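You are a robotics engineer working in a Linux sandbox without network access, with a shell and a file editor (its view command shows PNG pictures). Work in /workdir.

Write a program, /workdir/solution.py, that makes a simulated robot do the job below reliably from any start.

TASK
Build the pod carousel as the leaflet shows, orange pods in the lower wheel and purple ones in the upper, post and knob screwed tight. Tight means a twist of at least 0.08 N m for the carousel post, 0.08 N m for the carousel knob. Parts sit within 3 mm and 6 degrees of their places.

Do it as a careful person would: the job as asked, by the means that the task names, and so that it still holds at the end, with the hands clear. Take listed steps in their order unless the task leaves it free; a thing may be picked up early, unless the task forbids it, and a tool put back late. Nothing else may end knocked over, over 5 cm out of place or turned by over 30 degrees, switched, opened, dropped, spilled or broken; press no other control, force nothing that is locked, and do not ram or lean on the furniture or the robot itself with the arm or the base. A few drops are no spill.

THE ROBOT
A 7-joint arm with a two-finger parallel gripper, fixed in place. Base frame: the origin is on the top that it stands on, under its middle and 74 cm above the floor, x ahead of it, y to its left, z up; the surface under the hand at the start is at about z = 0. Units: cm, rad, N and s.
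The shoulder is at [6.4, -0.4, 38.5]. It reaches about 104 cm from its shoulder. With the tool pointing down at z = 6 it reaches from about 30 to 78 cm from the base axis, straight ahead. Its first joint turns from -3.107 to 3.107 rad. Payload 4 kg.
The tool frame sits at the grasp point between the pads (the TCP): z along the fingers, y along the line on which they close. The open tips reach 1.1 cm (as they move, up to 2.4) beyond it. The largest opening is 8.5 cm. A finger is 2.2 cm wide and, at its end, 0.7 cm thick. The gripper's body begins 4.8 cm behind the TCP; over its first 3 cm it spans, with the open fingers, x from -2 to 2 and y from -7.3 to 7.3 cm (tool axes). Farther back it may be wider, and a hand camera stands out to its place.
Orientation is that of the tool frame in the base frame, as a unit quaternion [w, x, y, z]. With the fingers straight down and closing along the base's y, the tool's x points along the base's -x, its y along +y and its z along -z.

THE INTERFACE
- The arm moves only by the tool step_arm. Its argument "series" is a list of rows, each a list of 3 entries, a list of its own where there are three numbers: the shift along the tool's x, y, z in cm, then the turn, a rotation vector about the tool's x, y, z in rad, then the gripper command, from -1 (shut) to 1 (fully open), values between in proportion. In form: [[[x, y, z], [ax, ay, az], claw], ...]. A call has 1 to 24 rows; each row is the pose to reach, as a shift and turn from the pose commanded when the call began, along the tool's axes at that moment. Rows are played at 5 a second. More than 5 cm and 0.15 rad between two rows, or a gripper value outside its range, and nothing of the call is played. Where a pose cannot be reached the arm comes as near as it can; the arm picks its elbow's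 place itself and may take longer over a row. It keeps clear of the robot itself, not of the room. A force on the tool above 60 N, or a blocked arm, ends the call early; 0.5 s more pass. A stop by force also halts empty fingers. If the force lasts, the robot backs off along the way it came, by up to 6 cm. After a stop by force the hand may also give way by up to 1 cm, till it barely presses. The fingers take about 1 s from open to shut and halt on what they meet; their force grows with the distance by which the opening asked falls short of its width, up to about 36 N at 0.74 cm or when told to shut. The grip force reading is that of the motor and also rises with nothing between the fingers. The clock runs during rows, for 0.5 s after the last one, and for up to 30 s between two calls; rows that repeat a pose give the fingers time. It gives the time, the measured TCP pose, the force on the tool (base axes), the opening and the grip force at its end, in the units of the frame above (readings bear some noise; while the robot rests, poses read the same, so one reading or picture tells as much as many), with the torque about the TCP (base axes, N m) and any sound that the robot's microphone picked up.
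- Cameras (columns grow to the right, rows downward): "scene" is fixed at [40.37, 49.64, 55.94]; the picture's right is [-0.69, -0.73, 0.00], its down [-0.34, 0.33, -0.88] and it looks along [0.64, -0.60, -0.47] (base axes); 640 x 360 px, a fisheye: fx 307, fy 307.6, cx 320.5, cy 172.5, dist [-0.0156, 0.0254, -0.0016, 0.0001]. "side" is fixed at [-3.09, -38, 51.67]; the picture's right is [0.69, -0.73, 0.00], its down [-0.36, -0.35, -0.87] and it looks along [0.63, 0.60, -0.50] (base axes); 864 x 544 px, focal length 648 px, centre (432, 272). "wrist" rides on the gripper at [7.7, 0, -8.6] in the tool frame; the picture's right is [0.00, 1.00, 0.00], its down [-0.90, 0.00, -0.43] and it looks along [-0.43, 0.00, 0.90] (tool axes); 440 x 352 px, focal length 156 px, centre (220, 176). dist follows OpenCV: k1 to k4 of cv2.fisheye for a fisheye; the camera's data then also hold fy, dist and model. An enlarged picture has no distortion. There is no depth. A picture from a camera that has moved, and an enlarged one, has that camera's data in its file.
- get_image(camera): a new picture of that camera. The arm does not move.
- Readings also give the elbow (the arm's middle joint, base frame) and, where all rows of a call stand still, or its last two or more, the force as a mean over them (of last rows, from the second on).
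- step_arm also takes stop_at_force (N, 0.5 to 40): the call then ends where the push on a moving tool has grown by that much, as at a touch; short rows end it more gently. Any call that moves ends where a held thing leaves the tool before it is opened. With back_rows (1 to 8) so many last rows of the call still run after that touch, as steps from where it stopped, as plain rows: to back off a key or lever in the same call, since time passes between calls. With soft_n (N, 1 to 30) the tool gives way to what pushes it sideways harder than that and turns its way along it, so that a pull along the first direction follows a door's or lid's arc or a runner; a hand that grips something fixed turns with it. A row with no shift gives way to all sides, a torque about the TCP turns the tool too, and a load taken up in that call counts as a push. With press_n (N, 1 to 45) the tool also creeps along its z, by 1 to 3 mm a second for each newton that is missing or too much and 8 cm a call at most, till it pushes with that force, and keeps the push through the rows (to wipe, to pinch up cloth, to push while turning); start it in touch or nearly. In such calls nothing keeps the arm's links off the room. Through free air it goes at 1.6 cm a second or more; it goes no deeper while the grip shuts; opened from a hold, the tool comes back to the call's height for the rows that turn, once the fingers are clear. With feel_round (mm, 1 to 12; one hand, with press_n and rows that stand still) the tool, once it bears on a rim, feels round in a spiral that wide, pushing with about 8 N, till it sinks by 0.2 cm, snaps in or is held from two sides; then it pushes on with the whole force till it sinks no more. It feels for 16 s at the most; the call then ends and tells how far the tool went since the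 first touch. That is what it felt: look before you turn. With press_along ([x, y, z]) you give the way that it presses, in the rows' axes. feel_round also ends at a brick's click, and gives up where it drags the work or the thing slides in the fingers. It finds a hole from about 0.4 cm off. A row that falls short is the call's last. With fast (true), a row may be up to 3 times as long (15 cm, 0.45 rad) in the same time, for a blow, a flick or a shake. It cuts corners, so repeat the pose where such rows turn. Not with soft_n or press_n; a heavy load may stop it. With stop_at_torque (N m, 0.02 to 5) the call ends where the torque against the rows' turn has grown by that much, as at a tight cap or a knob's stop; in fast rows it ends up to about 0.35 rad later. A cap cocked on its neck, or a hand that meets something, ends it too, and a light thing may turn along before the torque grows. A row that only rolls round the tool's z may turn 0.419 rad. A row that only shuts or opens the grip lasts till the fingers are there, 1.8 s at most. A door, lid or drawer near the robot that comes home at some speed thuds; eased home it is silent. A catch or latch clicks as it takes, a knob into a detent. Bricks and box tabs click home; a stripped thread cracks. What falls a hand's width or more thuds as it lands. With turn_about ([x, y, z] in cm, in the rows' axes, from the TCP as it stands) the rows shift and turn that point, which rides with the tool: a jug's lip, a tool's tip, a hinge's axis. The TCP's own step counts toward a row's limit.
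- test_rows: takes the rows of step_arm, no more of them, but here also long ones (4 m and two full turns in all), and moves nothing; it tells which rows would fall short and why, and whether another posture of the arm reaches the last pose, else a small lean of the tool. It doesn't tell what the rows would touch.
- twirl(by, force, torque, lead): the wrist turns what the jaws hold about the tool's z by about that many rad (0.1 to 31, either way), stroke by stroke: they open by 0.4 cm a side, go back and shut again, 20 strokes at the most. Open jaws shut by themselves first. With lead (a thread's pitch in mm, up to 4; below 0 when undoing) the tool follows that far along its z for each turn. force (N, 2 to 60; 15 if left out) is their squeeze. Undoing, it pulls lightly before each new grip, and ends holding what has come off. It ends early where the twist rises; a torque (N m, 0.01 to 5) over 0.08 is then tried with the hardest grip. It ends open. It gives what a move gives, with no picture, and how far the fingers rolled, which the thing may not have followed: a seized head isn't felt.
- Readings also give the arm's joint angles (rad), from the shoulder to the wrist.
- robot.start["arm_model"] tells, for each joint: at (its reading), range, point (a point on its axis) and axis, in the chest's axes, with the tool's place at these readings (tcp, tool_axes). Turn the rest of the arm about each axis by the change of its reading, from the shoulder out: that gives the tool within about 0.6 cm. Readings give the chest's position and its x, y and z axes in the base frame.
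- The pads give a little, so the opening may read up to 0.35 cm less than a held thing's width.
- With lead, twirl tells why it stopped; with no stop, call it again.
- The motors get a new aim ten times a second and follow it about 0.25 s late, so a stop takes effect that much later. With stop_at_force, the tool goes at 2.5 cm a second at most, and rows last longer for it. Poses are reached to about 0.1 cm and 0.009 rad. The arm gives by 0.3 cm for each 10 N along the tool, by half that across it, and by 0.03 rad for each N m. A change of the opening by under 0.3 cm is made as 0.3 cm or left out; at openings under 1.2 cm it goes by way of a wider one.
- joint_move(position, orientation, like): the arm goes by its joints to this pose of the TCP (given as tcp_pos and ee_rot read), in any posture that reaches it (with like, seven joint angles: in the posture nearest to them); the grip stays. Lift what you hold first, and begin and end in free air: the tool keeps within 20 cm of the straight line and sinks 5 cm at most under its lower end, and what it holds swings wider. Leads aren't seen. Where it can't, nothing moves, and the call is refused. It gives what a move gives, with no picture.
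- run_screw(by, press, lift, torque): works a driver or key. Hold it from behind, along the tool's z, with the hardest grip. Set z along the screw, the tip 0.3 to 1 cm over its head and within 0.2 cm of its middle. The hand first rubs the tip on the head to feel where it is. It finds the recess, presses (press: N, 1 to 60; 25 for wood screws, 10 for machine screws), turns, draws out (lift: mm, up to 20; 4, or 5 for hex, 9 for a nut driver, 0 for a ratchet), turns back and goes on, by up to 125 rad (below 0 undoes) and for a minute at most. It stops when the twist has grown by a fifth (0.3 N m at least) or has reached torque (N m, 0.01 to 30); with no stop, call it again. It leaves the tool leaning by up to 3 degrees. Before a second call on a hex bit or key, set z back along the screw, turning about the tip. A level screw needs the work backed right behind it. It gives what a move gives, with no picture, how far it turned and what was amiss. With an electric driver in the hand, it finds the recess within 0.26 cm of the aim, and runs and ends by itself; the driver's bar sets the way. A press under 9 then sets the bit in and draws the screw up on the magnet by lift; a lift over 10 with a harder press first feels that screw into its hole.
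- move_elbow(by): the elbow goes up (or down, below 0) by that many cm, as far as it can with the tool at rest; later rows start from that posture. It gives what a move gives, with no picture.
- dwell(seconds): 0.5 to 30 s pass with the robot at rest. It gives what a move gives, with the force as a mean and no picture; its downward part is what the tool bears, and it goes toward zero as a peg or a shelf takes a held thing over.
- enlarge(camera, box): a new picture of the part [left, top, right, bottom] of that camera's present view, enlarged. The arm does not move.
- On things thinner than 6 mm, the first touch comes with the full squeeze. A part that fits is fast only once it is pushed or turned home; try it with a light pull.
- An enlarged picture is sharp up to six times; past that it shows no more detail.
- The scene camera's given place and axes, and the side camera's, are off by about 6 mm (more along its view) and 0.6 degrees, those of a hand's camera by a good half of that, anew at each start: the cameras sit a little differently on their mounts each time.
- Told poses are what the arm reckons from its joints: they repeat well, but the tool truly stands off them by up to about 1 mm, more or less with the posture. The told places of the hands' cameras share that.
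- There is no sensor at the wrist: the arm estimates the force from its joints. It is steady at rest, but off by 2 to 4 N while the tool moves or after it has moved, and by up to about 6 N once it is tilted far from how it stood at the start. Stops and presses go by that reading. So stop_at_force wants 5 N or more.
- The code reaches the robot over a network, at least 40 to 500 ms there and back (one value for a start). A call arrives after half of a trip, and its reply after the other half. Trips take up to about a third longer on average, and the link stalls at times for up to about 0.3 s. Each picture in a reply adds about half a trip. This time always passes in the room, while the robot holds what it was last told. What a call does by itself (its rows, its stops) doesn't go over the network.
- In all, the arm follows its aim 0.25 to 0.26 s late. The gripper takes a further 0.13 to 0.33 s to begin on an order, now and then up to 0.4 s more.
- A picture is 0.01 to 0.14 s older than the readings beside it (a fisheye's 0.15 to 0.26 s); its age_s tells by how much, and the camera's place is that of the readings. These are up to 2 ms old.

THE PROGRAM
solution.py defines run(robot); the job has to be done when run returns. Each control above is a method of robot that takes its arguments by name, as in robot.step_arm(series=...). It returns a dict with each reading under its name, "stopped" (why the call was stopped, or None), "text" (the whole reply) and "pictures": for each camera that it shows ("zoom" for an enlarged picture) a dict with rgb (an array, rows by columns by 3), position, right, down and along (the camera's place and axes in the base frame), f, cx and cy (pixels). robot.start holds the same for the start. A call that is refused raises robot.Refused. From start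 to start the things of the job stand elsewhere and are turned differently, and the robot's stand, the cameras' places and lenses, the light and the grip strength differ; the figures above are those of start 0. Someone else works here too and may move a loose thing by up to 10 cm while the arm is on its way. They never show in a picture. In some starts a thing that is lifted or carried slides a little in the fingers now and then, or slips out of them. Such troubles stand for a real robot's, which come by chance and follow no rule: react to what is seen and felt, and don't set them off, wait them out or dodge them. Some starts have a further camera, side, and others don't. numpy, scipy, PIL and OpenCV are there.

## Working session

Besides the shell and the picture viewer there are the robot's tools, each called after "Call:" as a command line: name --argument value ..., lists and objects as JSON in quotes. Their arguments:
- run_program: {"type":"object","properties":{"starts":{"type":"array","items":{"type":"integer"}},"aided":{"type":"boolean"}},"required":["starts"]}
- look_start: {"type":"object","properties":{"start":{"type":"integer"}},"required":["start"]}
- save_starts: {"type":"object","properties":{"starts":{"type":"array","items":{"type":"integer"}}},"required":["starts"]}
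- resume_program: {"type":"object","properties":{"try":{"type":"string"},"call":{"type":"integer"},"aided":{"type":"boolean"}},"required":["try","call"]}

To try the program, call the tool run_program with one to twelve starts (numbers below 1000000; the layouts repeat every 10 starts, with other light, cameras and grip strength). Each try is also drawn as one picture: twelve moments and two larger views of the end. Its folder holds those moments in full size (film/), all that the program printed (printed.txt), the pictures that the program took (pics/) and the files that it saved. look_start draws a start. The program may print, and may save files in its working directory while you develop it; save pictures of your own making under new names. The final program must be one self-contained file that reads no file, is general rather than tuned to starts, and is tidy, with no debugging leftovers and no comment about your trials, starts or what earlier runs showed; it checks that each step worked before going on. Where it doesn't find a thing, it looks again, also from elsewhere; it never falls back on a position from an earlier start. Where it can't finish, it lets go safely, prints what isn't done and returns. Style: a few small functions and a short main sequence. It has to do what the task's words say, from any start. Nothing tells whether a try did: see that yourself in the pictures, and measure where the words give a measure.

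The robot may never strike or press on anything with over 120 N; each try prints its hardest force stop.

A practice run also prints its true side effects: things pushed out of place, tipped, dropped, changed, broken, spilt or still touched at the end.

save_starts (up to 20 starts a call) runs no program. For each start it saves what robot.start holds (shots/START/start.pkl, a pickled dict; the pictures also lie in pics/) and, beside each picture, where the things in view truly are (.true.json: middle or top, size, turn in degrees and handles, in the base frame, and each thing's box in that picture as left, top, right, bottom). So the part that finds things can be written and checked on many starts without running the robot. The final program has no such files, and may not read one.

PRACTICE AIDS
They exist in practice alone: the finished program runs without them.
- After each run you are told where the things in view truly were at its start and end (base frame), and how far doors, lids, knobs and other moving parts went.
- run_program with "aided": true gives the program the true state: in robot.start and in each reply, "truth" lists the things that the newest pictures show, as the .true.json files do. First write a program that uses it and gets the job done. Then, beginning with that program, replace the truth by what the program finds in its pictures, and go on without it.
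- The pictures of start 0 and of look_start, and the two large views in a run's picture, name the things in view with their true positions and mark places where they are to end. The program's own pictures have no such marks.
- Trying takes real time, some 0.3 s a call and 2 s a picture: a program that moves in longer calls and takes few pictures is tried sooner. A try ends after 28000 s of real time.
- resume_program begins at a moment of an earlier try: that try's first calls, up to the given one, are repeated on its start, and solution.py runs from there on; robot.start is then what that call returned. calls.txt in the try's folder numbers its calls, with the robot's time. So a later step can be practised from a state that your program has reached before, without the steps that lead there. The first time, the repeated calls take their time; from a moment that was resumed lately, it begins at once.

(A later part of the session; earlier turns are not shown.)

```bash
cd /workdir; cat src/a_geom.py src/b_see.py
```

```text
"""Builds the pod carousel, finding its parts with the wrist camera. Lengths are in cm, angles in rad."""
from collections import Counter
from contextlib import suppress
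from dataclasses import dataclass
from functools import lru_cache
from itertools import product

import cv2
import numpy as np
from numpy.linalg import inv, norm
from scipy.ndimage import binary_fill_holes, map_coordinates
from scipy.optimize import least_squares, minimize
from scipy.spatial import KDTree
from scipy.spatial.transform import Rotation

X, Y, Z = np.eye(3)
DEG = np.pi / 180


class GiveUp(Exception):
    """The job cannot go on."""


class Retry(Exception):
    """A step went wrong and has to begin again."""


# ---------------------------------------------------------------- poses (4 x 4 matrices, also in stacks)

def shift(v):
    v = np.asarray(v, float)
    pose = np.tile(np.eye(4), v.shape[:-1] + (1, 1))
    pose[..., :3, 3] = v
    return pose


def turn(axis, angle=1.0):
    v = np.asarray(angle, float)[..., None] * axis
    pose = shift(0 * v)
    pose[..., :3, :3] = Rotation.from_rotvec(v.reshape(-1, 3)).as_matrix().reshape(v.shape + (3,))
    return pose


def up(height):
    return shift(np.asarray(height, float)[..., None] * Z)


def carry(pose, points):
    return np.asarray(points) @ pose[..., :3, :3].swapaxes(-1, -2) + pose[..., None, :3, 3]


def place_of(pose):
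    return pose[..., :3, 3]


def rotvec(pose):
    return Rotation.from_matrix(pose[:3, :3]).as_rotvec()


def heading(v):
    return np.arctan2(v[..., 1], v[..., 0])


def circle(count):
    angle = np.arange(count) * 2 * np.pi / count
    return np.stack([np.cos(angle), np.sin(angle), 0 * angle], 1)


# ---------------------------------------------------------------- the parts

class Shape:
    """A part made of turned bodies, each given by its section as (radius, height) corners, anticlockwise.

    rests: the tilts in degrees at which it can lie, the usual one first.
    grip: how far up its axis it is held and how wide it is there. grip_over: the same when it stands on its head.
    """

    def __init__(self, name, colour, section, rests=(0,), grip=None, grip_over=None, cup=None):
        self.name, self.colour, self.rests, self.grip, self.grip_over = name, colour, rests, grip, grip_over or grip
        bodies = [(np.zeros(3), section)] + [(at, cup) for at in (CUPS if cup else ())]
        self.height = max(z for _, z in section)
        self.cones = np.array([[*at[:2], *a, *b] for at, s in bodies for a, b in zip(s, s[1:] + s[:1]) if a[0] + b[0]])
        rims = [self.rim(at, *corners) for at, s in bodies for corners in zip(s[-1:] + s, s, s[1:] + s[:1]) if corners[1][0]]
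        self.rims = [np.concatenate(column) for column in zip(*rims)]
        self.pieces = [np.vstack([[x, y, 0] + r * circle(20) + z * Z for r, z in ((r0, z0), (r1, z1))])
                       for x, y, r0, z0, r1, z1 in self.cones if z1 > z0]
        self.pieces += [box((0, 3), (-0.5, 0.5), (0, 0.8)) @ turn(Z, k * 90 * DEG)[:3, :3] for k in range(4 if cup else 0)]
        self.hull = np.vstack(self.pieces)
        self.radius = norm(self.hull[:, :2], axis=1).max()

    @staticmethod
    def rim(at, before, corner, after):
        """Points round a corner of the section, their tangents, the normals on both sides and whether it is sharp."""
        ring = circle(max(16, int(30 * corner[0])))
        sides = [np.subtract(b, a) / norm(np.subtract(b, a)) for a, b in ((before, corner), (corner, after))]
        sharp = np.full(len(ring), sides[0] @ sides[1] < 0.8)
        return (at + corner[0] * ring + corner[1] * Z, np.cross(Z, ring), *(dz * ring - dr * Z for dr, dz in sides), sharp)

    def outline(self, eye):
        """Points and tangents of the edges that face an eye, all in the part's frame."""
        points, tangents, first, second, sharp = self.rims
        front = [((eye - points) * normal).sum(1) > 0 for normal in (first, second)]
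        shown = (front[0] != front[1]) | (sharp & front[0])
        points, tangents = [points[shown]], [tangents[shown]]
        for x, y, r0, z0, r1, z1 in self.cones:
            v = eye - [x, y, z0]
            cosine = ((z1 - z0) * r0 + (r1 - r0) * v[2]) / ((z1 - z0) * norm(v[:2]) + 1e-9)
            if z1 > z0 and abs(cosine) < 1:
                count = int(np.ceil(np.hypot(r1 - r0, z1 - z0) / 0.2))
                for angle in heading(v) + np.arccos(cosine) * np.array([-1, 1]):
                    out = np.cos(angle) * X + np.sin(angle) * Y
                    side = (r1 - r0) * out + (z1 - z0) * Z
                    points.append([x, y, z0] + r0 * out + np.outer((np.arange(count) + 0.5) / count, side))
                    tangents.append(np.tile(side / norm(side), (count, 1)))
        return np.vstack(points), np.vstack(tangents)

    def hides(self, points, eye):
        """Which of the points the part hides from an eye, all in the part's frame."""
        x, y, r0, z0, r1, z1 = self.cones.T[:, None]
        way = (eye - points) / norm(eye - points, axis=1, keepdims=True)
        px, py, pz, dx, dy, dz = (column[:, None] for column in (*points.T, *way.T))
        px, py, pz, dr, dh = px - x, py - y, pz - z0, r1 - r0, z1 - z0 + 1e-4
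        radius, growth = r0 - 0.02 * np.sign(z1 - z0) + pz * dr / dh, dz * dr / dh
        a, b, c = dx * dx + dy * dy - growth ** 2, px * dx + py * dy - radius * growth, px * px + py * py - radius ** 2
        with np.errstate(invalid='ignore', divide='ignore'):
            far = (np.sqrt(b * b - a * c) * np.array([-1, 1])[:, None, None] - b) / a
            along = (pz + far * dz) / dh
            return ((far > 0.1) & (along > 0) & (along < 1)).any((0, 2))


def box(*spans):
    return np.array(list(product(*spans)), float)


def pillar(x, y, radius, height):
    return np.vstack([[x, y, z] + radius * circle(24) for z in (0, height)])


def tube(radius, height):
    return [(0.74, 0), (radius, 0), (radius, height), (0.74, height)]


def pod(name, colour):
    section = [(0, 0), (1.82, 0), (2.28, 4.32), (2.52, 4.32), (2.52, 4.42), (0, 4.42)]
    return Shape(name, colour, section, (0, 82, 180), (3.7, 4.8), (3.2, 4.25))


CUPS = 5.5 * circle(4)
FOOT = Shape('foot', 'black', [(0, 0), (5.8, 0), (6, 0.3), (6, 1), (1.6, 1.85), (0.4, 1.85), (0.4, 2.8), (0, 2.8)])
POST = Shape('post', 'grey', [(0, 0), (1.48, 0), (1.48, 1.4), (0.69, 1.4), (0.69, 11.77), (0.51, 12.1), (0.26, 12.1),
                              (0.26, 13.1), (0, 13.1)], (94, 0), (9, 1.4))
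BEARING = Shape('bearing', 'brass', tube(1.88, 1.2), (0,), (0.6, 3.8))
WHEEL = Shape('wheel', 'green', tube(1.39, 2.4), (0,), (1.8, 2.8),
              cup=[(0, 0), (2.44, 0), (2.6, 1.62), (2.29, 1.62), (2.1, 0.37), (0, 0.37)])
SLEEVE = Shape('sleeve', 'grey', tube(1.3, 4.4), (0, 90), (2.8, 2.6))
KNOB = Shape('knob', 'black', [(0, 0), (1, 0), (1, 1.2), (0.83, 1.83), (0.83, 2.6), (1.68, 3.13), (1.68, 4.24), (1.41, 4.8),
                               (0, 4.8)], (78, 0, 180), (3.7, 3.4))
PODS = ORANGE, PURPLE = pod('orange pod', 'orange'), pod('purple pod', 'purple')
SHAPES = [FOOT, POST, BEARING, WHEEL, SLEEVE, KNOB, ORANGE, PURPLE]
CAROUSEL = Shape('carousel', None, [(0, 0), (8.1, 0), (8.1, 16), (0, 16)])
LEAFLET = np.array([(-21, 15, 26.4), (-21, 0, 0.4), (21, 0, 0.4), (21, 15, 26.4)])
STAND = box((-21, 21), (0, 19.5), [0])


@dataclass(eq=False)
class Thing:
    shape: Shape
    pose: np.ndarray
    match: float = 0.0
    blur: float = 9.0

    def point(self, height):
        return carry(self.pose, [height * Z])[0]

    @property
    def middle(self):
        return self.point(self.shape.height / 2)

    @property
    def lying(self):
        return abs(self.pose[2, 2]) < 0.7

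    @property
    def grip(self):
        return self.shape.grip if self.pose[2, 2] > -0.7 else self.shape.grip_over

    @property
    def pieces(self):
        return [carry(self.pose, piece) for piece in self.shape.pieces]

    def hides(self, points, eye):
        back = inv(self.pose)
        return self.shape.hides(carry(back, points), carry(back, [eye])[0])


def resting(shape, tilt, yaw, xy):
    """The part lying on the table, its middle over xy."""
    pose = turn(Z, yaw) @ turn(Y, tilt * DEG) @ up(-shape.height / 2)
    return Thing(shape, shift([*xy[:2], -carry(pose, shape.hull)[:, 2].min()]) @ pose)


# ---------------------------------------------------------------- the hand

LENS = shift([7.7, 0, -8.6]) @ turn(Y, -25.58 * DEG) @ turn(Z, 90 * DEG)
FOCAL, WIDE, HIGH = 156, 440, 352


def tip(opening):
    """How far the finger tips reach beyond the TCP."""
    return np.sqrt(5.75 ** 2 - (opening / 2 - 0.55) ** 2) - 3.3


def hand_boxes(opening):
    """The fingers, their links and the palm as spans along the tool's axes."""
    h, t = opening / 2, tip(opening)
    finger = [((-1.1, 1.1), (h, h + 0.7), (t - 3.75, t)), ((-0.8, 0.8), (h + 0.7, h + 1.35), (t - 3.75, t - 0.7)),
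              ((-1.4, 1.4), (h, h + 3.2), (t - 5.5, t - 3.4)), ((-1.9, 1.9), (h, 6.3 + opening / 8.5), (-9, t - 5)),
              ((-1.9, 1.9), (0.6 * h, h), (-9, t - 5.6))]
    return [(x, (side * y[0], side * y[1]), z) for side in (-1, 1) for x, y, z in finger] + [((-1.9, 1.9), (-3.7, 3.7), (-9.3, -4.8))]


def skin(spans, spacing):
    """Points on the surface of a box."""
    lines = [np.linspace(a, b, int(np.ceil(abs(b - a) / spacing)) + 1) for a, b in spans]
    points = box(*lines)
    return points[np.isclose(points[..., None], spans).any((1, 2))]


@lru_cache(None)
def hand_points(opening):
    """Points on the whole hand, with its cameras and the wrist."""
    fittings = [((-5.5, -3.3), (-1.7, 1.7), (-12.2, -8.7)), ((3.5, 9.8), (-1.4, 1.4), (-12, -8.6)),
                ((3.5, 7.8), (-4.4, 4.4), (-17, -14.2))]
    wrist = [(3.8 if z > -25 else 5) * circle(16) + z * Z for z in np.arange(-9.4, -36, -1.8)]
    return np.vstack([skin(spans, 0.75 if spans[0][1] < 1.2 else 1.4) for spans in hand_boxes(opening) + fittings] + wrist)


def pointing(yaw, lean):
    """The tool with its fingers down, then leant by lean toward yaw, the side that its camera is on."""
    return turn(Z, yaw) @ turn(Y, -np.asarray(lean)) @ turn(X, np.pi)


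# ---------------------------------------------------------------- the arm's joints, with the elbow up

SHOULDER, UPPER_ARM, FOREARM, HAND = np.array([6.0, 0, 38.5]), 42.08, 31.43, 30.95


def joints(tool):
    wrist = place_of(tool) - HAND * tool[..., :3, 2] - SHOULDER
    elbow = np.arccos(np.clip(((wrist ** 2).sum(-1) - UPPER_ARM ** 2 - FOREARM ** 2) / (2 * UPPER_ARM * FOREARM), -1, 1))
    shoulder = (np.arctan2(norm(wrist[..., :2], axis=-1), wrist[..., 2])
                - np.arctan2(FOREARM * np.sin(elbow), UPPER_ARM + FOREARM * np.cos(elbow)))
    rest = turn(Y, -shoulder - elbow) @ turn(Z, -heading(wrist)) @ tool @ turn(Z, np.pi)
    side = np.where(rest[..., 0, 2] < 0, -1, 1)
    return np.stack([heading(wrist), shoulder, 0 * elbow, elbow, -np.arctan2(side * rest[..., 1, 2], side * rest[..., 0, 2]),
                     side * np.arccos(rest[..., 2, 2].clip(-1, 1)), -np.arctan2(side * rest[..., 2, 1], -side * rest[..., 2, 0])], -1)


def tool_at(q):
    q = np.moveaxis(q, -1, 0)
    return (shift(SHOULDER) @ turn(Z, q[0]) @ turn(Y, q[1]) @ up(UPPER_ARM) @ turn(Z, -q[2]) @ turn(Y, q[3]) @ up(FOREARM)
            @ turn(Z, -q[4]) @ turn(Y, q[5]) @ turn(Z, np.pi - q[6]) @ up(HAND))


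def strain(tools, rise):
    """The cost of moving straight up by rise from these poses: it grows near limits and the wrist's dead point."""
    heights = np.linspace(0, rise, int(rise / 3) + 2)
    q = joints(up(heights)[:, None] @ tools)
    spare = np.min([q[..., 3] - 0.3, 2.48 - q[..., 3], abs(q[..., 5]) - 0.3, 1.97 - abs(q[..., 5]), 2.1 - q[..., 1],
                    2.9 - abs(q[..., 0])], (0, 1))
    twist = np.interp(abs(q[..., 6]).max(0), [2.6, 2.85, np.pi], [0, 1, 5])
    smooth = abs(np.diff(np.unwrap(q, axis=0), axis=0)).max((0, 2)) < 0.4
    return np.where(smooth & (spare > 0), 4 * np.maximum(0.25 - spare, 0) + twist, np.inf)


# ---------------------------------------------------------------- pictures

class View:
    """A wrist picture with its camera's pose, as logarithms of brightness, red over green and green over blue."""

    def __init__(self, picture, tool, opening, mount=np.eye(4), datum=np.eye(4)):
        self.told = shift(picture['position'])
        self.told[:3, :3] = np.transpose([picture['right'], picture['down'], picture['along']])
        self.focal, self.centre = picture['f'], np.array([picture['cx'], picture['cy']]) - 0.5
        self.tool, self.opening, self.camera = tool, opening, datum @ self.told @ mount
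        logs = np.log(cv2.GaussianBlur(picture['rgb'].astype(np.float32), (0, 0), 0.7) + 4)
        self.image = np.dstack([logs.mean(2), logs[..., 0] - logs[..., 1], logs[..., 1] - logs[..., 2]])
        self.size = self.image.shape[:2]
        self.slopes = {}

    @property
    def eye(self):
        return place_of(self.camera)

    def project(self, points):
        v = carry(inv(self.camera), points)
        return self.centre + self.focal * v[..., :2] / np.maximum(v[..., 2:], 0.3)

    def on_level(self, pixel, z):
        ray = self.camera[:3, :3] @ [*(pixel - self.centre), self.focal]
        return self.eye + ray * (z - self.eye[2]) / min(ray[2], -1e-3)

    def inside(self, pixels, margin=2):
        return ((pixels > margin) & (pixels < np.array(self.size[::-1]) - 1 - margin)).all(-1)

    def paint(self, pieces, grow=0):
        """The pixels that these convex pieces cover."""
        mask = np.zeros(self.size, np.uint8)
        for piece in pieces:
            ahead = piece[(piece - self.eye) @ self.camera[:3, 2] > 0.5]
            if len(ahead):
                corners = np.clip(self.project(ahead), -3000, 3000) * 16
                cv2.fillConvexPoly(mask, cv2.convexHull(corners.astype(np.int32)), 1, cv2.LINE_8, 4)
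        return widen(mask, grow)

    def hand_mask(self):
        return self.paint([carry(self.tool, box(*spans)) for spans in hand_boxes(self.opening)], 0.045 * self.focal)

    def behind_hand(self, points):
        back = inv(self.tool)
        start, eye = carry(back, points)[:, None, :, None], carry(back, [self.eye])[0][:, None]
        with np.errstate(invalid='ignore', divide='ignore'):
            cuts = (np.array(hand_boxes(self.opening)) - start) / (eye - start)
        return (np.maximum(cuts.min(3).max(2), 0) < cuts.max(3).min(2)).any(1)

    def edge(self, pixels, normals, blur):
        """From 0 to 1: how plain a step in colour lies across the normals at these pixels."""
        if blur not in self.slopes:
            smooth = cv2.GaussianBlur(self.image * np.float32([1, 2.5, 2]), (0, 0), blur)
            self.slopes[blur] = [cv2.Sobel(smooth, -1, k, 1 - k, scale=(blur + 0.5) / 3.2) for k in (1, 0)]
        pixels = pixels.astype(np.float32)
        change = sum(cv2.remap(slope, pixels, None, cv2.INTER_LINEAR) * normals[:, k, None].astype(np.float32)
                     for k, slope in enumerate(self.slopes[blur]))
        step = np.sqrt(np.einsum('ijk,ijk->ij', change, change))
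        return step / (step + 0.6)


def disc(radius):
    return cv2.getStructuringElement(cv2.MORPH_ELLIPSE, (2 * int(round(radius)) + 1,) * 2)


def widen(mask, pixels):
    return cv2.dilate(mask.astype(np.uint8), disc(pixels)) > 0


def across(ways):
    return ways[:, ::-1] * [1, -1] / (norm(ways, axis=1, keepdims=True) + 1e-12)


def visible_edges(view, things, others=()):
    """The things' edge points that the view shows, their normals in the picture, and their share of all edge points."""
    points, ahead = [], []
    for thing in things:
        at, tangent = thing.shape.outline(carry(inv(thing.pose), [view.eye])[0])
        points.append(carry(thing.pose, at))
        ahead.append(carry(thing.pose, at + 0.01 * tangent))
    some = slice(None, None, sum(map(len, points)) // 500 + 1)
    points, ahead = np.vstack(points)[some], np.vstack(ahead)[some]
    own = ~np.any([thing.hides(points, view.eye) for thing in things], 0)
    points, ahead = points[own], ahead[own]
    pixels = view.project(points)
    shown = view.inside(pixels) & ~view.behind_hand(points)
    for other in others:
        shown &= ~other.hides(points, view.eye)
    return points[shown], across((view.project(ahead) - pixels)[shown]), shown.mean()


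def fit(view, things, slack, others=(), axes=np.eye(4)):
    """Moves the things, as one body, onto the view's edges. Returns how well they then match.

    slack: how far they may be off, as three shifts and three turns along the axes.
    """
    random = np.random.default_rng(0)
    slack = np.array(slack, float)
    spread = np.diag(slack)
    for _ in range(5):
        points, normals, _ = visible_edges(view, things, others)
        if len(points) < 20:
            return 0.0
        frame = shift(things[0].middle - place_of(axes)) @ axes
        pixels = view.project(points)
        nudges = frame @ shift(np.eye(6, 3) * 1e-4) @ turn(np.eye(6, 3, -3) * 1e-4) @ inv(frame)
        motion = (view.project(carry(nudges, points)) - pixels) / 1e-4
        best = np.zeros(6)
        for _ in range(3):
            tries = best + random.standard_normal((200, 6)) @ spread
            moves = np.tensordot(tries, motion, 1)
            reach = (moves * normals).sum(2).std(0).mean()
            blur = 2.0 ** np.clip(np.round(np.log2(reach / 2 + 1e-6)), 0, 3)
            elite = tries[np.argsort(-view.edge(pixels + moves, normals, blur).mean(1))[:30]]
            best = elite.mean(0)
            spread = np.linalg.cholesky(0.8 * np.cov(elite.T) + 0.2 * spread.T @ spread + 1e-14 * np.eye(6)).T
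        for thing in things:
            thing.pose = frame @ shift(best[:3]) @ turn(best[3:]) @ inv(frame) @ thing.pose
    return match(view, things, others)


def match(view, things, others=()):
    """From 0 to 1: how well the things' edges lie on those of the view."""
    points, normals, _ = visible_edges(view, things, others)
    if len(points) < 20:
        return 0.0
    gap = max(2.0, 0.09 * view.focal / norm(things[0].middle - view.eye))
    before, at, after = view.edge(view.project(points) + np.multiply.outer([-gap, 0, gap], normals), normals, 1.0)
    return float(np.mean((at > 0.1) & (at > before) & (at > after)) + at.mean() + np.percentile(at, 25)) / 3
```

```bash
cd /workdir; cat src/c_find.py src/d_room.py
```

```text
# ---------------------------------------------------------------- finding things

def tints(view, wood):
    """For each colour of the parts, how far each pixel leans toward it: about 0 on the table, 1 on such a part."""
    smooth = cv2.GaussianBlur(view.image, (0, 0), 0.7)
    red, yellow = smooth[..., 1] - wood[0], smooth[..., 2] - wood[1]
    grey, warm = -red / 0.26 - yellow / 0.48, red / 0.4 + yellow
    return {'grey': grey, 'black': grey, 'orange': warm, 'brass': warm,
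            'green': np.minimum(-red / 0.4, (yellow - red) / 0.28), 'purple': np.minimum(red - yellow, -yellow) / 0.55}


def has_colour(view, thing, wood, tint):
    """Whether the thing's place in the view has its colour, and the surroundings have not."""
    scale = view.focal / norm(thing.middle - view.eye)
    mask = view.paint(thing.pieces)
    around = widen(mask, scale) & ~widen(mask, 0.3 * scale)
    light, red, yellow = np.median(view.image[mask], 0) - [np.median(view.image[around, 0]), *wood]
    inner, outer = (np.percentile(tint[thing.shape.colour][area], share) for area, share in ((mask, 80), (around, 70)))
    shade = {'orange': red > 0.42 * yellow, 'brass': red < 0.42 * yellow, 'black': light < -0.45, 'grey': light > -0.75}
    return outer < 0.55 and inner - outer > 0.45 and shade.get(thing.shape.colour, True)


def blobs(mask, least):
    count, labels, stats, _ = cv2.connectedComponentsWithStats(mask.astype(np.uint8))
    return [labels == k for k in range(1, count) if stats[k, cv2.CC_STAT_AREA] >= least]


def guesses(view, blob, shape, tilt):
    """The two likeliest ways in which the part, at this tilt, could lie so as to make the blob."""
    pixels = np.argwhere(blob)[:, ::-1]
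    centre, main = pixels.mean(0), np.linalg.eigh(np.cov(pixels.T))[1][:, 1]
    yaw = heading(view.on_level(centre + main, 1) - view.on_level(centre, 1))
    turns = range(0, 90, 10) if shape is WHEEL else range(0, 360, 180 if shape is POST else 30) if tilt % 180 else [0]
    shares = (0.3, 0.4, 0.5, 0.6) if shape is POST else (0.6,) if len(turns) > 1 else (0.4, 0.6, 0.8, 1)
    found = []
    for extra, share in product(turns, shares):
        thing = resting(shape, tilt, yaw + extra * DEG, (0, 0))
        anchor = thing.point((1 - share if tilt == 180 else share) * shape.height)
        thing.pose = shift(view.on_level(centre, anchor[2]) - anchor) @ thing.pose
        scale = view.focal / norm(thing.middle - view.eye)
        mask = view.paint(thing.pieces)
        if scale < (1.8 if shape is FOOT else 4) or not (0.15 if shape.colour == 'grey' else 0.3) < len(pixels) / (mask.sum() + 1) < 1.6:
            break
        if widen(mask, 0.6 * scale)[blob].mean() > 0.85:
            points, normals, share_seen = visible_edges(view, [thing])
            if share_seen > 0.85:
                found.append((view.edge(view.project(points)[None], normals, 2.0).mean(), extra, thing))
    found.sort(key=lambda guess: -guess[0])
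    return [thing for _, _, thing in found[:1] + [guess for guess in found if guess[1] != found[0][1]][:1]]


def settle(view, thing, slack, others=()):
    """Fits a thing that lies on the table: along it, across it and in its turn. Returns how well it matches."""
    long = 2.5 if thing.lying and thing.shape is POST else 1
    spin = slack / (0.5 * thing.shape.height) if thing.lying else slack / 4 if thing.shape is WHEEL else 0
    thing.match = fit(view, [thing], [slack * long, slack, 0, 0, 0, spin], others, turn(Z, heading(thing.pose[:3, 2])))
    thing.blur = norm(thing.middle - view.eye) / view.focal
    return thing.match


def detect(view, wood, hidden, known, wanted):
    """The parts in the view, apart from the known ones and hidden pixels. wanted: pairs of shape and tilt."""
    tint = tints(view, wood)
    plain = (tint['green'] < 0.5) & (tint['purple'] < 0.5)
    dark = view.image[..., 0] < np.median(view.image[..., 0]) - 0.5
    seeds = [(tint['green'] > 0.5, ['green']), (tint['purple'] > 0.5, ['purple']), (tint['brass'] > 0.6, ['orange', 'brass']),
             (plain & dark & (tint['grey'] > 0.5), ['black']), (plain & (tint['grey'] > 0.7), ['black', 'grey']),
             (plain & (tint['grey'] > 0.35), ['grey'])]
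    scale = view.focal / view.eye[2]
    masks = [view.paint(thing.pieces, 0.4 * scale) for thing in known]
    found = []
    for seed, colours in seeds:
        seed = cv2.morphologyEx((seed & ~hidden).astype(np.uint8), cv2.MORPH_CLOSE, np.ones((3, 3)))
        for blob in blobs(binary_fill_holes(seed) if len(blobs(seed, 30000)) == 0 else seed, max(15, 1.2 * scale ** 2)):
            around = widen(blob, 1.2 * scale) & ~widen(blob, 0.4 * scale) & ~hidden
            if (tint['grey'][around] < 0.55).sum() <= 0.45 * around.sum() or any(mask[blob].mean() > 0.85 for mask in masks):
                continue
            fits = [thing for shape, tilt in wanted if shape.colour in colours for thing in guesses(view, blob, shape, tilt)
                    if settle(view, thing, 0.3) > 0.25 and settle(view, thing, 0.1) > 0.33
                    and view.paint(thing.pieces, 3)[blob].mean() > 0.8 and has_colour(view, thing, wood, tint)]
            if fits:
                found.append(max(fits, key=lambda thing: thing.match))
                masks.append(view.paint(found[-1].pieces, 0.4 * scale))
    return found


# ---------------------------------------------------------------- what stands where

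REACH, FINE = 125, 4
GROUND = box(np.arange(-REACH, REACH) + 0.5, np.arange(-REACH, REACH) + 0.5, [0])
TALL = np.where(norm(GROUND, axis=1) < 52, 28, 70)
BASE = [skin(((-9, 12.1), (-13, 21.7), (6.8, 10)), 3), pillar(0, 0, 12.1, 1.3), pillar(0, 0, 8.5, 7)]
ROBOT = BASE + [pillar(6, 0, 6.5, 70), pillar(-5.5, 17, 4, 90)]


def as_map(values):
    return values.reshape(2 * REACH, -1).astype(np.uint8)


class Room:
    """The carousel so far, the loose parts, and which squares of the table have been seen bare.

    doubted: sightings that did not hold. missed: parts as they were before they went. fallen: those still to look after.
    upset: the shapes that may lie otherwise than usual.
    """

    def __init__(self, stack, wood, leaflets=()):
        self.stack, self.wood, self.leaflets = stack, wood, leaflets
        self.loose, self.doubted, self.missed, self.fallen, self.upset = [], [], [], [], set()
        self.oddness, self.weight = np.ones(len(GROUND)), np.full(len(GROUND), 1e-9)
        self.table = self.floor = np.zeros(len(GROUND), bool)

    def see(self, view, held=()):
        """Takes in a picture: forgets what has gone, adds what is new and marks the bare table."""
        scale = view.focal / view.eye[2]
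        pieces = [piece for thing in [*self.stack, *held] for piece in thing.pieces]
        hidden = view.hand_mask() | view.paint(pieces, 0.6 * scale) | view.paint(BASE, 0.3 * scale)
        tint = tints(view, self.wood)
        odd = np.max([tint['grey'], tint['green'], tint['purple'], tint['brass'] - 0.3], 0)
        for thing in list(self.loose):
            mask = view.paint(thing.pieces)
            if mask.sum() > 60 and view.inside(view.project(np.vstack(thing.pieces))).all() and not hidden[mask].any():
                if np.mean(odd[mask] > 0.4) < 0.05:
                    self.loose.remove(thing)
                    self.missed.append(thing)
        sharp = [thing for thing in self.loose if thing.blur < 1.3 * norm(thing.middle - view.eye) / view.focal]
        wanted = [(shape, tilt) for shape in SHAPES[1:] for tilt in shape.rests[:None if shape in self.upset else 1]]
        for thing in detect(view, self.wood, hidden, sharp + self.doubted, wanted):
            self.add(thing)
        covered = view.paint([piece for thing in self.loose + self.stack for piece in thing.pieces], 0.6 * scale)
        hidden |= view.paint([carry(pose, np.vstack([LEAFLET, STAND])) for pose in self.leaflets], 0.4 * scale)
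        pixels = view.project(GROUND)
        near = np.flatnonzero(view.inside(pixels) & (norm(GROUND - view.eye, axis=1) < 2.2 * view.eye[2]))
        column, row = pixels[near].round().astype(int).T
        weight = view.eye[2] ** 2 / norm(GROUND[near] - view.eye, axis=1) ** 4 * np.where(covered, 0.01, ~hidden)[row, column]
        self.weight[near] += weight
        self.oddness[near] += (np.where(covered, 0.2, odd.clip(0, 1))[row, column] - self.oddness[near]) * weight / self.weight[near]

    def add(self, thing):
        rivals = [old for old in self.loose if norm(old.middle - thing.middle) < (5 if old.shape is thing.shape is POST else 3)]
        if all(thing.match > old.match - 0.1 * (old.shape is thing.shape) for old in rivals):
            self.loose = [old for old in self.loose if old not in rivals] + [thing]
            under = KDTree(np.vstack(thing.pieces) * [1, 1, 0]).query(GROUND, distance_upper_bound=3)[0] < 3
            self.oddness[under] = np.minimum(self.oddness[under], 0.2)

    def note_fall(self, part):
        self.upset.add(part.shape)
        self.missed.append(part)
        self.fallen.append(part)

    def like(self, part):
        """The loose things of the part's shape at the part's place."""
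        return [thing for thing in self.loose if thing.shape is part.shape and norm(thing.middle - part.middle) < 2.5]

    def mapped(self, views):
        """Takes in views all round; outlines the table and, beyond its edge near the robot, the floor, where no wall stands."""
        for view in views:
            self.see(view)
        distance = norm(GROUND, axis=1)
        wood = cv2.morphologyEx(as_map((self.oddness < 0.22) & (distance > 22)), cv2.MORPH_OPEN, disc(2))
        bare, tiled = np.any(blobs(wood, 150), 0).ravel(), (self.oddness > 0.25) & (self.oddness < 0.85)
        beyond = (GROUND @ circle(180).T).astype(np.float32)
        beyond -= beyond[bare].max(0)
        length = np.minimum((beyond[bare] > -4).sum(0), (abs(beyond[tiled] - 2) < 2).sum(0))
        front = np.argmax(length * (beyond[distance.argmin()] > -35))
        self.table = beyond.max(1) < 1
        self.floor = (beyond[:, front] > -1) & (beyond[:, [front - 45, front - 135]].max(1) < 0)
        return self

    def find_leaflet(self, views):
        """Finds the leaflet near the foot: roughly by its lower edge on the map, then by its outline in the views."""
        def oddness(xs, ys):
            cells = carry(poses, box(xs, ys, [0]))[..., :2] + REACH - 0.5
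            return map_coordinates(self.oddness.reshape(2 * REACH, -1), np.moveaxis(cells, -1, 0), order=1).mean(-1)

        def outline(x, blur):
            pose, corners = rough @ shift([*x[:2], 0]) @ turn(Z, x[2] * DEG), LEAFLET
            points, ahead = (carry(pose, np.linspace(corners[:-1], corners[1:], 50)[part].reshape(-1, 3))
                             for part in (np.s_[:-1], np.s_[1:]))
            steps = []
            for view in views:
                pixels = view.project(points)
                way, shown = view.project(ahead) - pixels, view.inside(pixels) & ~view.behind_hand(points)
                if shown.any():
                    steps.extend(view.edge(pixels[None, shown], across(way[shown]), blur)[0])
            return np.mean(steps or 0)

        odd, front = as_map(self.oddness > 0.45), np.linspace(-20, 20, 9)
        border = (widen(odd, 1) & widen(1 - odd, 1)).ravel() & (norm(GROUND - self.stack[0].middle, axis=1) < 38)
        poses = (shift(GROUND[border])[:, None] @ turn(Z, np.arange(0, 360, 3) * DEG)).reshape(-1, 4, 4)
        ends = [oddness([20 * s, 18.5 * s], [1.2, 2]) - oddness([22.3 * s, 24 * s], [0.4, 1.4]) for s in (-1, 1)]
        rough, x = poses[np.min([oddness(front, [1.2, 3]) - oddness(front, [-0.5, -2]), *ends], 0).argmax()], np.zeros(3)
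        for blur in (4.0, 2.0, 1.0):
            start = {'initial_simplex': x + 0.2 * blur * np.eye(4, 3), 'maxfev': 40}
            x = minimize(lambda x: -outline(x, blur), x, method='Nelder-Mead', options=start).x
        return [rough @ shift([*x[:2], 0]) @ turn(Z, x[2] * DEG)] if outline(x, 1.0) > 0.42 else []

    def relief(self, without=None, also=()):
        pieces = [piece for thing in [*self.loose, *self.stack, *also] if thing is not without for piece in thing.pieces]
        return Relief(ROBOT + pieces, self.leaflets, ((self.oddness > 0.45) | ~self.table) & ~self.floor)

    def clearings(self):
        """For each square of the table, the distance to anything but bare table."""
        return distances((self.oddness < 0.33) & (self.relief().at(GROUND, 1) == 0) & self.table & ~self.floor)


def distances(free):
    return cv2.distanceTransform(cv2.medianBlur(as_map(free), 3), cv2.DIST_L2, 5).ravel()


class Relief:
    """Heights over the table, in layers: known things with three margins, and unknown ground with two."""

    def __init__(self, pieces, leaflets, odd):
        self.leaflets = leaflets
        heights = np.zeros((2 * REACH * FINE,) * 2, np.float32)
        for piece in sorted(pieces, key=lambda piece: piece[:, 2].max()):
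            corners = ((piece[:, 1::-1] + REACH) * FINE - 0.5) * 16
            cv2.fillConvexPoly(heights, cv2.convexHull(corners.astype(np.int32)), float(piece[:, 2].max()), cv2.LINE_8, 4)
        odd = cv2.medianBlur(as_map(odd & (self.to_leaflet(GROUND) > 2.2)), 3)
        odd[REACH - 14:REACH + 14, REACH - 15:REACH + 24] = 0
        large = cv2.morphologyEx(cv2.morphologyEx(odd, cv2.MORPH_CLOSE, disc(2)), cv2.MORPH_OPEN, disc(3))
        unknown = np.maximum(5 * odd, as_map(TALL) * large)
        self.maps = [cv2.dilate(heights, disc(margin * FINE)) for margin in (0, 0.5, 1.25)]
        self.maps += [cv2.dilate(unknown, disc(margin)).repeat(FINE, 0).repeat(FINE, 1) for margin in (0, 3)]

    def at(self, points, layer):
        index = ((points[..., :2] + REACH) * FINE).astype(int).clip(0, len(self.maps[0]) - 1)
        return self.maps[layer][index[..., 0], index[..., 1]]

    def to_leaflet(self, points):
        """How far points are from the leaflet and its stand."""
        for pose in self.leaflets:
            x, y, z = np.moveaxis(carry(inv(pose), points), -1, 0)
            return np.max([abs(x) - 21, 0.5 * (z - 0.4) - 0.866 * y, z - 26.5, y - 19.5], 0)
        return np.full(points.shape[:-1], 99.0)

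    def crowding(self, points):
        """For each set of points: infinite if it touches something known, else a cost for coming near things."""
        sunk = [self.at(points, layer) - points[..., 2] for layer in range(5)]
        cost = 1.5 * (sunk[1].max(-1) > -0.08) + 0.5 * (sunk[2].max(-1) > -0.08)
        cost += sum(weight * np.sqrt(np.maximum(depth, 0).sum(-1)) for weight, depth in zip((1.0, 0.07), sunk[3:]))
        cost += np.interp(self.to_leaflet(points).min(-1), [-2, 0, 1.5], [50, 3, 0], left=np.inf)
        return np.where(sunk[0].max(-1) > -0.08, np.inf, cost)

    def danger(self, points):
        """How many points in transit come into the space to be left round things; those that may touch count far more."""
        z, leaflet = points[..., 2], self.to_leaflet(points)
        near = (np.maximum(self.at(points, 2), self.at(points, 4)) + 1.2 > z) | (leaflet < 1.5)
        return near.sum() + 30 * ((np.maximum(self.at(points, 0), self.at(points, 3)) > z) | (leaflet < 0)).sum()
```

```bash
cd /workdir; cat src/e_arm.py src/z_dev.py
```

```text
# ---------------------------------------------------------------- moving and looking

class Arm:
    """The robot, with the pose it was last told and the part it holds.

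    mount: the camera's true pose in its told one. datum: the robot's frame in one whose z is 0 on the table.
    failed: poses that have led to nothing.
    """

    def __init__(self, robot, room):
        self.robot, self.room, self.held, self.claw, self.failed, self.surveyed = robot, room, None, 1.0, [], False
        self.mount = self.datum = np.eye(4)
        self.read(robot.start)
        self.aim = self.pose

    def read(self, reply):
        w, x, y, z = reply['ee_rot']
        self.pose = self.datum @ shift(reply['tcp_pos']) @ turn(Rotation.from_quat([x, y, z, w]).as_rotvec())
        self.q, self.opening = np.array(reply['joint angles']), reply['opening']

    def finish(self, reply, goal):
        """Takes in the reply to a move; tells whether the goal was reached."""
        self.read(reply)
        arrived = not reply['stopped'] and close(goal, self.pose, 0.7, 0.05)
        self.aim = goal if arrived else self.pose
        slack = reply['finger_force'] < 3 and self.opening < 4.25 * (self.claw + 1) + 0.1
        if self.held and ('left the tool' in reply['text'] or slack or self.opening < self.held.shape.grip_over[1] - 0.55):
            self.lose()
        return arrived

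    def lose(self):
        part, self.held = self.load[0], None
        self.room.note_fall(part)
        raise Retry(f'the {part.shape.name} left the fingers')

    @property
    def load(self):
        return [Thing(self.held.shape, self.pose @ self.held.pose)] if self.held else []

    def body(self):
        """Points on the hand and on what it holds, wherever that may slide to, in the tool's frame."""
        hand = hand_points(round(self.opening, 1))
        if not self.held:
            return hand
        slides = up(tip(self.opening) - 0.5) @ turn(Y, [-0.3, 0, 0.3]) @ up(1.1 - tip(self.opening))
        return np.vstack([hand, *carry(slides @ self.held.pose, self.held.shape.hull[::2])])

    def line(self, goal, force=None, step=3.0):
        """Moves straight to a pose, stopping at a touch if a force is given; tells whether it got there."""
        start, way = self.aim, inv(self.aim) @ goal
        count = int(max(norm(place_of(way)) / step, norm(rotvec(way)) / 0.12)) + 1
        shares = np.arange(1, count + 1)[:24] / count
        rows = [[(place_of(way) * share).tolist(), (rotvec(way) * share).tolist(), self.claw] for share in shares]
        reply = self.robot.step_arm(series=rows, **({'stop_at_force': force} if force else {}))
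        arrived = self.finish(reply, start @ shift(rows[-1][0]) @ turn(rows[-1][1]))
        if "on the row's line" in reply['text']:
            share = place_of(inv(start) @ self.pose) @ place_of(way) / (norm(place_of(way)) ** 2 + 1e-9)
            self.aim = start @ shift(place_of(way) * share) @ turn(rotvec(way) * share)
        return arrived and (count <= 24 or self.line(goal, force, step))

    def grip(self, opening):
        claw, self.claw = self.claw, float(np.clip(opening / 4.25 - 1, -1, 1))
        if claw != self.claw:
            self.finish(self.robot.step_arm(series=[[[0, 0, 0], [0, 0, 0], self.claw]] * 2), self.aim)

    def swing(self, q, halvings=3):
        """Goes to a posture by the joints, in shorter moves if a long one is refused."""
        pose = tool_at(q)
        x, y, z, w = Rotation.from_matrix(pose[:3, :3]).as_quat().tolist()
        position = place_of(inv(self.datum) @ pose).tolist()
        try:
            reply = self.robot.joint_move(position=position, orientation=[w, x, y, z], like=q.tolist())
        except self.robot.Refused:
            if abs(q - self.q).max() > 0.25 and halvings:
                for posture in ((self.q + q) / 2, q):
                    self.swing(posture, halvings - 1)
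            elif not self.line(pose):
                raise Retry('the arm found no way') from None
        else:
            if not self.finish(reply, pose) and reply['stopped']:
                raise Retry('the arm was stopped on its way')

    def routes(self, goal):
        """Ways to a pose, the low and direct ones first: each is where to rise to and the postures to go by from there."""
        ends = []
        for level in range(0, 50, 2):
            start, end = lifted(self.aim, level), joints(lifted(goal, level))
            posture = self.q if start is self.aim else np.unwrap([self.q, joints(start)], axis=0)[1]
            if not ends or abs(np.subtract(ends[-1][1:], [posture, end])).max() > 0.01:
                ends.append((start, posture, end))
                yield start, chain(posture, end)
                if self.held and (way := straight_chain(posture, end)) is not None:
                    yield start, way
        x, y, z, yaw, lean = np.random.default_rng(0).uniform([-25, -25, 20, -4, -0.6], [25, 25, 42, 4, 0.9], (250, 5)).T
        tools = shift(self.room.stack[0].middle + np.transpose([x, y, z])) @ pointing(yaw, lean)
        vias = joints(tools[strain(tools, 0) < 2])
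        for via in sorted(vias, key=lambda via: norm(via - ends[0][1]) + norm(via - ends[0][2])):
            for start, posture, end in ends[len(ends) // 3::len(ends) // 2 + 1]:
                yield start, np.vstack([chain(posture, via), chain(via, end)[1:]])

    def route(self, goal):
        """The first way to a pose that clears everything, else the one that comes least near to things."""
        relief, body, options = self.room.relief(), self.body(), []
        for start, way in self.routes(goal):
            danger = relief.danger(carry(tool_at(np.linspace(way[:-1], way[1:], 9)[1:].reshape(-1, 7)[:-1]), body))
            options.append((danger, start, way[1:]))
            if not danger:
                break
        return min(options, key=lambda option: option[0])[1:]

    def travel(self, goal):
        self.failed.append(goal)
        if not close(self.aim, goal):
            start, postures = self.route(goal)
            if start is not self.aim:
                self.line(start)
            for q in postures:
                self.swing(q)
        if not close(self.aim, goal, 0.01, 0.001) and not self.line(goal):
            raise Retry('the arm fell short')
        self.failed.pop()

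    def carry_to(self, goal):
        """Travels with a load; if the goal is high up, keeps the load low until it is close by."""
        relief, body, back = self.room.relief(), self.body(), place_of(self.aim - goal) * [1, 1, 0]
        rise = carry(goal, body)[:, 2].min() - 6
        if rise > 4 and self.aim[2, 3] < goal[2, 3] - 4:
            for distance, angle in product((14, 17, 20, 24), (0, 25, -25, 50, -50)):
                stop = shift(carry(turn(Z, angle * DEG), [back])[0] * distance / (norm(back) + 0.1) - rise * Z) @ goal
                if distance < norm(back) - 3 and strain(stop[None], rise) < 2 and not relief.danger(carry(stop, body)):
                    self.travel(stop)
                    break
        self.travel(goal)

    def picture(self, frame=None):
        reply = self.robot.enlarge(camera='wrist', box=frame) if frame else self.robot.get_image(camera='wrist')
        return View(reply['pictures']['zoom' if frame else 'wrist'], self.pose, self.opening, self.mount, self.datum)

    def zoom(self, things, margin=1.2):
        """An enlarged picture of these things."""
        points = carry(inv(self.pose @ LENS @ self.mount), np.vstack([piece for thing in things for piece in thing.pieces]))
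        size = np.array([WIDE, HIGH])
        pixels = (size / 2 + FOCAL * points[:, :2] / np.maximum(points[:, 2:], 1)).clip(0, size)
        low, high = pixels.min(0), pixels.max(0)
        half = size / 2 * np.clip(((high - low + 2 * margin * FOCAL / norm(points.mean(0))) / size).max(), 1 / 6, 0.99)
        centre = np.clip((low + high) / 2, half, size - half)
        return self.picture([*(centre - half).tolist(), *(centre + half).tolist()])

    def effort(self, tools):
        """The cost of going to these poses: low for staying, high where the arm has failed before."""
        def near(pose, distance, angle):
            return (norm(place_of(tools - pose), axis=1) < distance) & (norm((tools - pose)[:, :3, :3], axis=(1, 2)) < angle)

        way = norm((joints(tools) - self.q) * [1, 1, 1, 1, 1, 1, 0.5], axis=-1)
        return 0.25 * way + 2.5 * ~near(self.aim, 1.1, 0.11) + sum(4 * near(pose, 2, 0.4) for pose in self.failed)

    def look_at(self, point, eyes, distances=(21, 26, 32)):
        """Brings the camera safely over a point, on another side than the eyes used so far, and adds it to these."""
        options = box(np.arange(0, 360, 20) * DEG, np.array([0, 25, 50, -25]) * DEG, distances, np.array([-10, 8]) * DEG)
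        yaw, lean, distance, inward = options.T
        aims = place_of(LENS) + distance[:, None] * (np.outer(np.cos(inward), Z) - np.outer(np.sin(inward), X))
        tools = shift(point) @ pointing(yaw, lean) @ shift(-aims)
        slant = (place_of(tools @ LENS) - point) / distance[:, None]
        cost = strain(tools, 0) + self.effort(tools) + 0.08 * distance + 4 * (1 - slant[:, 2])
        for eye in eyes:
            cost += 6 * (slant @ (eye - point) / norm(eye - point) > 0.95)
        if self.held:
            cost += 2 * (inward > 0)
        relief, body = self.room.relief(), self.body()
        for tool in tools[np.argsort(cost)[:np.isfinite(cost).sum()]]:
            if not relief.danger(carry(tool, body) - 1.5 * Z):
                self.travel(tool)
                eyes.append(place_of(tool @ LENS))
                return True
        return False


def close(pose, other, distance=1.2, angle=0.15):
    way = inv(pose) @ other
    return norm(place_of(way)) < distance and norm(rotvec(way)) < angle


def lifted(pose, level):
    """The pose raised straight up toward a level, as far as the arm can follow."""
    for rise in np.arange(level - pose[2, 3], 0.5, -2):
        if np.isfinite(strain(pose[None], rise)[0]):
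            return up(rise) @ pose
    return pose


def chain(start, end):
    """Postures from one to another, with the joints turning evenly."""
    return np.linspace(start, end, int(abs(end - start)[:6].max() / 0.8) + 2)


def straight_chain(start, end):
    """Postures from one to another that keep the tool on a straight line, if there are such."""
    tools = tool_at(np.linspace(start, end, int((abs(end - start) * [2, 2, 2, 2, 2, 2, 1]).max()) + 2))
    tools[:, :3, 3] = np.linspace(*place_of(tools[[0, -1]]), len(tools))
    way = np.vstack([start, joints(tools[1:])])
    if np.isfinite(strain(tools[1:], 0)).all() and abs(np.diff(way, axis=0)).max() < 1.2:
        return way

# ---- development harness (never part of the final program)
import pickle, zlib, base64, time, traceback, io, json
np.set_printoptions(precision=2, suppress=True, linewidth=200)
NAMES={'carousel foot':FOOT,'carousel post':POST,'brass bearing':BEARING,'pod wheel':WHEEL,'spacer sleeve':SLEEVE,'carousel knob':KNOB,'hazelnut coffee pod':ORANGE,'espresso coffee pod':PURPLE}
class D: known=[]; n=CALL0; t=0; pic=0; truth=[]; f=None; views=[]; depth=0; arm=None; step=0; inject=0; held=None; count=-1
def log(*a):
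    if D.f is None: D.f=open('trace.txt','w')
    print('%d %.0f'%(D.n,D.t),' '*D.depth,*a,file=D.f); D.f.flush()
def moved(T):
    for t in T:
        c=[k for k in D.known if k['name']==t['name']]
        k=min(c,key=lambda k:norm(np.subtract(k['centre'],t['centre']))) if c else None
        d=norm(np.subtract(k['centre'],t['centre'])) if k else 99
        if t['name'] not in NAMES and 'leaflet' not in t['name']: continue
        if d>0.45 and t['centre'][2]<2.3 or d>.25 and 'foot' in t['name']:
            log('TRUTH',t['name'],t['centre'],'tilt',t.get('tilt'),'nearest known',k and k['centre']); D.known.insert(0,t)
            if k and len(c)==1 and 'pod' not in t['name']: D.known.remove(k)
class Proxy:
    def __init__(s,r): s._r=r; s.start=r.start; s.Refused=r.Refused
    def __getattr__(s,name):
        def call(**k):
            a=D.arm
            if D.inject and a and name in('joint_move','step_arm'):
                if a.held is not D.held: D.held=a.held; D.count=D.rng.integers(2,5) if a.held and D.rng.random()<D.inject else -1
                D.count-=1
                if D.count==0 and a.held and norm((a.load[0].middle-a.room.stack[0].middle)[:2])>13 and a.load[0].middle[2]<14:
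                    log('INJECT drop',show(a.load[0]))
                    for c in((a.opening+1.2)/4.25-1,a.claw): s._r.step_arm(series=[[[0,0,0],[0,0,0],float(c)]]*2); D.n+=1
            try: r=getattr(s._r,name)(**k)
            except s._r.Refused as e:
                D.n+=1; log('REFUSED',name,np.array(k.get('position',0)),np.array(k.get('like',0)),D.arm.q,str(e)[:20]); raise
            D.n+=1; D.t=r.get('time',D.t)
            if r.get('truth'): D.truth=r['truth']; moved(D.truth)
            if name in('get_image','enlarge'): D.pic+=1
            else:
                extra=' '.join(f'{a}={b}' for a,b in k.items() if a not in('series','position','orientation','like'))
                first=r['text'].split('\n')[0]
                note=(r['stopped'] or '')+(' | '+r['text'].split('time:')[0].replace('\n',' ')[:260] if not first.startswith('time') else '')
                if name=='twirl': note+=' rolled %s '%r.get('fingers rolled')+' '.join(l for l in r['text'].split('\n') if l.startswith(('torque','strokes','sound')))
                elif 'sound' in r['text'] or 'left the' in r['text']: note+=' ## '+' '.join(l for l in r['text'].split('\n') if 'sound' in l or 'left the' in l)
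                log('.',name[:5],extra,'p',np.array(r['tcp_pos']),'F',np.array(r['contact_force']).round(1),'o',r['opening'],'g',r['finger_force'],note)
            if TEST and name=='twirl' and k['by']>0 and 'rose to the torque' in r['text']:
                log('TEST before',[(t['name'][9:],t['yaw']) for t in D.truth if 'carousel' in t['name']]); call(by=-0.7,force=40,torque=0.08,lead=-k['lead'])
                log('TEST after',[(t['name'][9:],t['yaw']) for t in D.truth if 'carousel' in t['name']])
            return r
        return call
def desc(T): return 'yaw%d lean%d'%(np.degrees(heading(np.cross(Z,T[:3,1]))),np.degrees(np.arctan2(T[2,0],-T[2,2])).round())
def err(thing):
    c=[t for t in D.truth if NAMES.get(t['name']) is thing.shape]
    if not c: return ''
    t=min(c,key=lambda t:norm(thing.middle-t['centre']))
    return 'err%s tilt %.0f/%s'%(thing.middle-t['centre'],np.degrees(np.arccos(thing.pose[2,2].clip(-1,1))),t.get('tilt'))+(' yaw %.0f/%s'%(np.degrees(heading(thing.pose[:3,0]))%90,round(t['yaw']%90)) if thing.shape is WHEEL else '')
def show(v):
    if isinstance(v,Thing): return '<%s %s m%.2f>'%(v.shape.name,v.middle,v.match)
    if isinstance(v,Shape): return v.name
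    if isinstance(v,np.ndarray) and v.shape==(4,4): return '%s %s'%(v[:3,3],desc(v))
    if isinstance(v,(tuple,list)): return '('+', '.join(map(show,v[:8]))+')'
    if isinstance(v,(float,np.floating)): return '%.2f'%v
    if isinstance(v,(np.ndarray,int,bool,str,np.bool_)) or v is None: return str(v)[:60]
    return ''
def traced(name,after=None):
    if name not in globals(): return
    f=globals()[name]
    def g(*a,**k):
        log(name,*filter(None,map(show,a))); D.depth+=1
        try: r=f(*a,**k)
        except Exception as e: D.depth-=1; log('!!',name,type(e).__name__,e); raise
        D.depth-=1
        if r is not None or after: log('=',name,show(r),after(r,*a) if after else '')
        return r
    globals()[name]=g
_pic=Arm.picture
def picture(self,*a,**k):
    v=_pic(self,*a,**k); v.number=D.pic
    D.views.append(dict(n=D.n,pic=D.pic,tool=v.tool,opening=v.opening,told=v.told,camera=v.camera,truth=D.truth,fits=[],step=D.step,
        load=[(t.shape.name,t.pose) for t in self.load],stack=[(t.shape.name,t.pose) for t in self.room.stack],loose=[(t.shape.name,t.pose) for t in self.room.loose],wood=self.room.wood)); v.record=D.views[-1]
    return v
Arm.picture=picture
_fit=fit
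def fit(view,things,*a,**k):
    before=[(t.shape.name,t.pose) for t in things]
    m=_fit(view,things,*a,**k)
    if hasattr(view,'record'): view.record['fits'].append((m,[(t.shape.name,t.pose) for t in things],before))
    D.match=m
    return m
for _n in 'bring find_foot examine take set_aside screw mount release search plan_grasp lower inspect insert in_the_way stand_clear look_after look_round trace_carousel'.split(): traced(_n)
traced('calibrate',lambda r,arm,foot:'mount %s %s datum %.2f foot %s'%(arm.mount[:3,3],np.degrees(rotvec(arm.mount)),arm.datum[2,3],err(foot)))
traced('survey',lambda r,arm:'; '.join(map(show,arm.room.loose))+' leaflet %s'%[p[:2,3] for p in arm.room.leaflets])
traced('confirm',lambda r,*a:'pic%d m%.2f '%(D.pic,D.match)+(err(r) if r else ''))
traced('check_hold',lambda r,arm,*a:'pic%d m%.2f hold %s axis %s '%(D.pic,D.match,arm.held.middle,arm.held.pose[:3,2])+err(arm.load[0]))
for _n in('carousel_in_place','locate_carousel'): traced(_n,lambda r,arm,*a:'pic%d m%.2f %s '%(D.pic,D.match,arm.room.stack[0].pose[:2,3])+' '.join(err(t) for t in arm.room.stack if t.shape in(FOOT,WHEEL)))
_shows=shows
def shows(view,part,*a):
    r=_shows(view,part,*a); log('shows',part.shape.name,'%.2f'%D.match,err(part)); return r
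class Pick(pickle.Pickler):
    def persistent_id(s,o): return o.name if isinstance(o,Shape) else None
    def reducer_override(s,o):
        return NotImplemented
def dump(arm):
    pack=lambda v:('T',v.shape.name,v.pose,{k:w for k,w in v.__dict__.items() if k not in('shape','pose')}) if isinstance(v,Thing) else ('S',v.name) if isinstance(v,Shape) else ('L',type(v).__name__,[pack(w) for w in v]) if isinstance(v,(list,set)) else ('V',v.astype(np.float32) if isinstance(v,np.ndarray) and v.size>999 and v.dtype==float else v)
    return zlib.compress(pickle.dumps([{k:pack(v) for k,v in o.__dict__.items() if k not in('robot','room')} for o in(arm,arm.room)]))
def undump(b,arm):
    BY={s.name:s for s in SHAPES}
    un=lambda v:Thing(BY[v[1]],v[2],**v[3]) if v[0]=='T' else BY[v[1]] if v[0]=='S' else {'list':list,'set':set}[v[1]](map(un,v[2])) if v[0]=='L' else v[1]
    for o,d in zip((arm,arm.room),pickle.loads(zlib.decompress(b))): o.__dict__.update({k:un(v) for k,v in d.items()})
class Halt(BaseException): pass
_advance,_build=advance,build
def build(arm):
    D.arm=arm
    if STATE: undump(base64.b64decode(STATE),arm)
    _build(arm)
def advance(arm,shape,*a):
    if D.step!=len(arm.room.stack) and not arm.held:
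        D.step=len(arm.room.stack); open('state_%d_call%d.bin'%(D.step,D.n),'wb').write(dump(arm))
    if D.step>UNTIL: raise Halt
    log('======== advance',D.step,shape.name,'cpu %.0f'%time.process_time())
    return _advance(arm,shape,*a)
_print=print
def print(*a,**k):
    if not k: log('PRINT',*a)
    _print(*a,**k)
_run=run
def run(robot):
    D.known=list(robot.start.get('truth',[])); P=Proxy(robot)
    crc=zlib.crc32(robot.start['pictures']['wrist']['rgb'].tobytes()); D.rng=np.random.default_rng(crc)
    D.inject=INJECT if crc%100<SHARE else 0; log('inject',D.inject)
    try: _run(P)
    except Halt: pass
    except Exception: print(traceback.format_exc()[-1500:])
    print('calls',D.n,'pics',D.pic,'time',D.t,'cpu %.0f'%time.process_time())
    pickle.dump(D.views,open('views.pkl','wb'))
```

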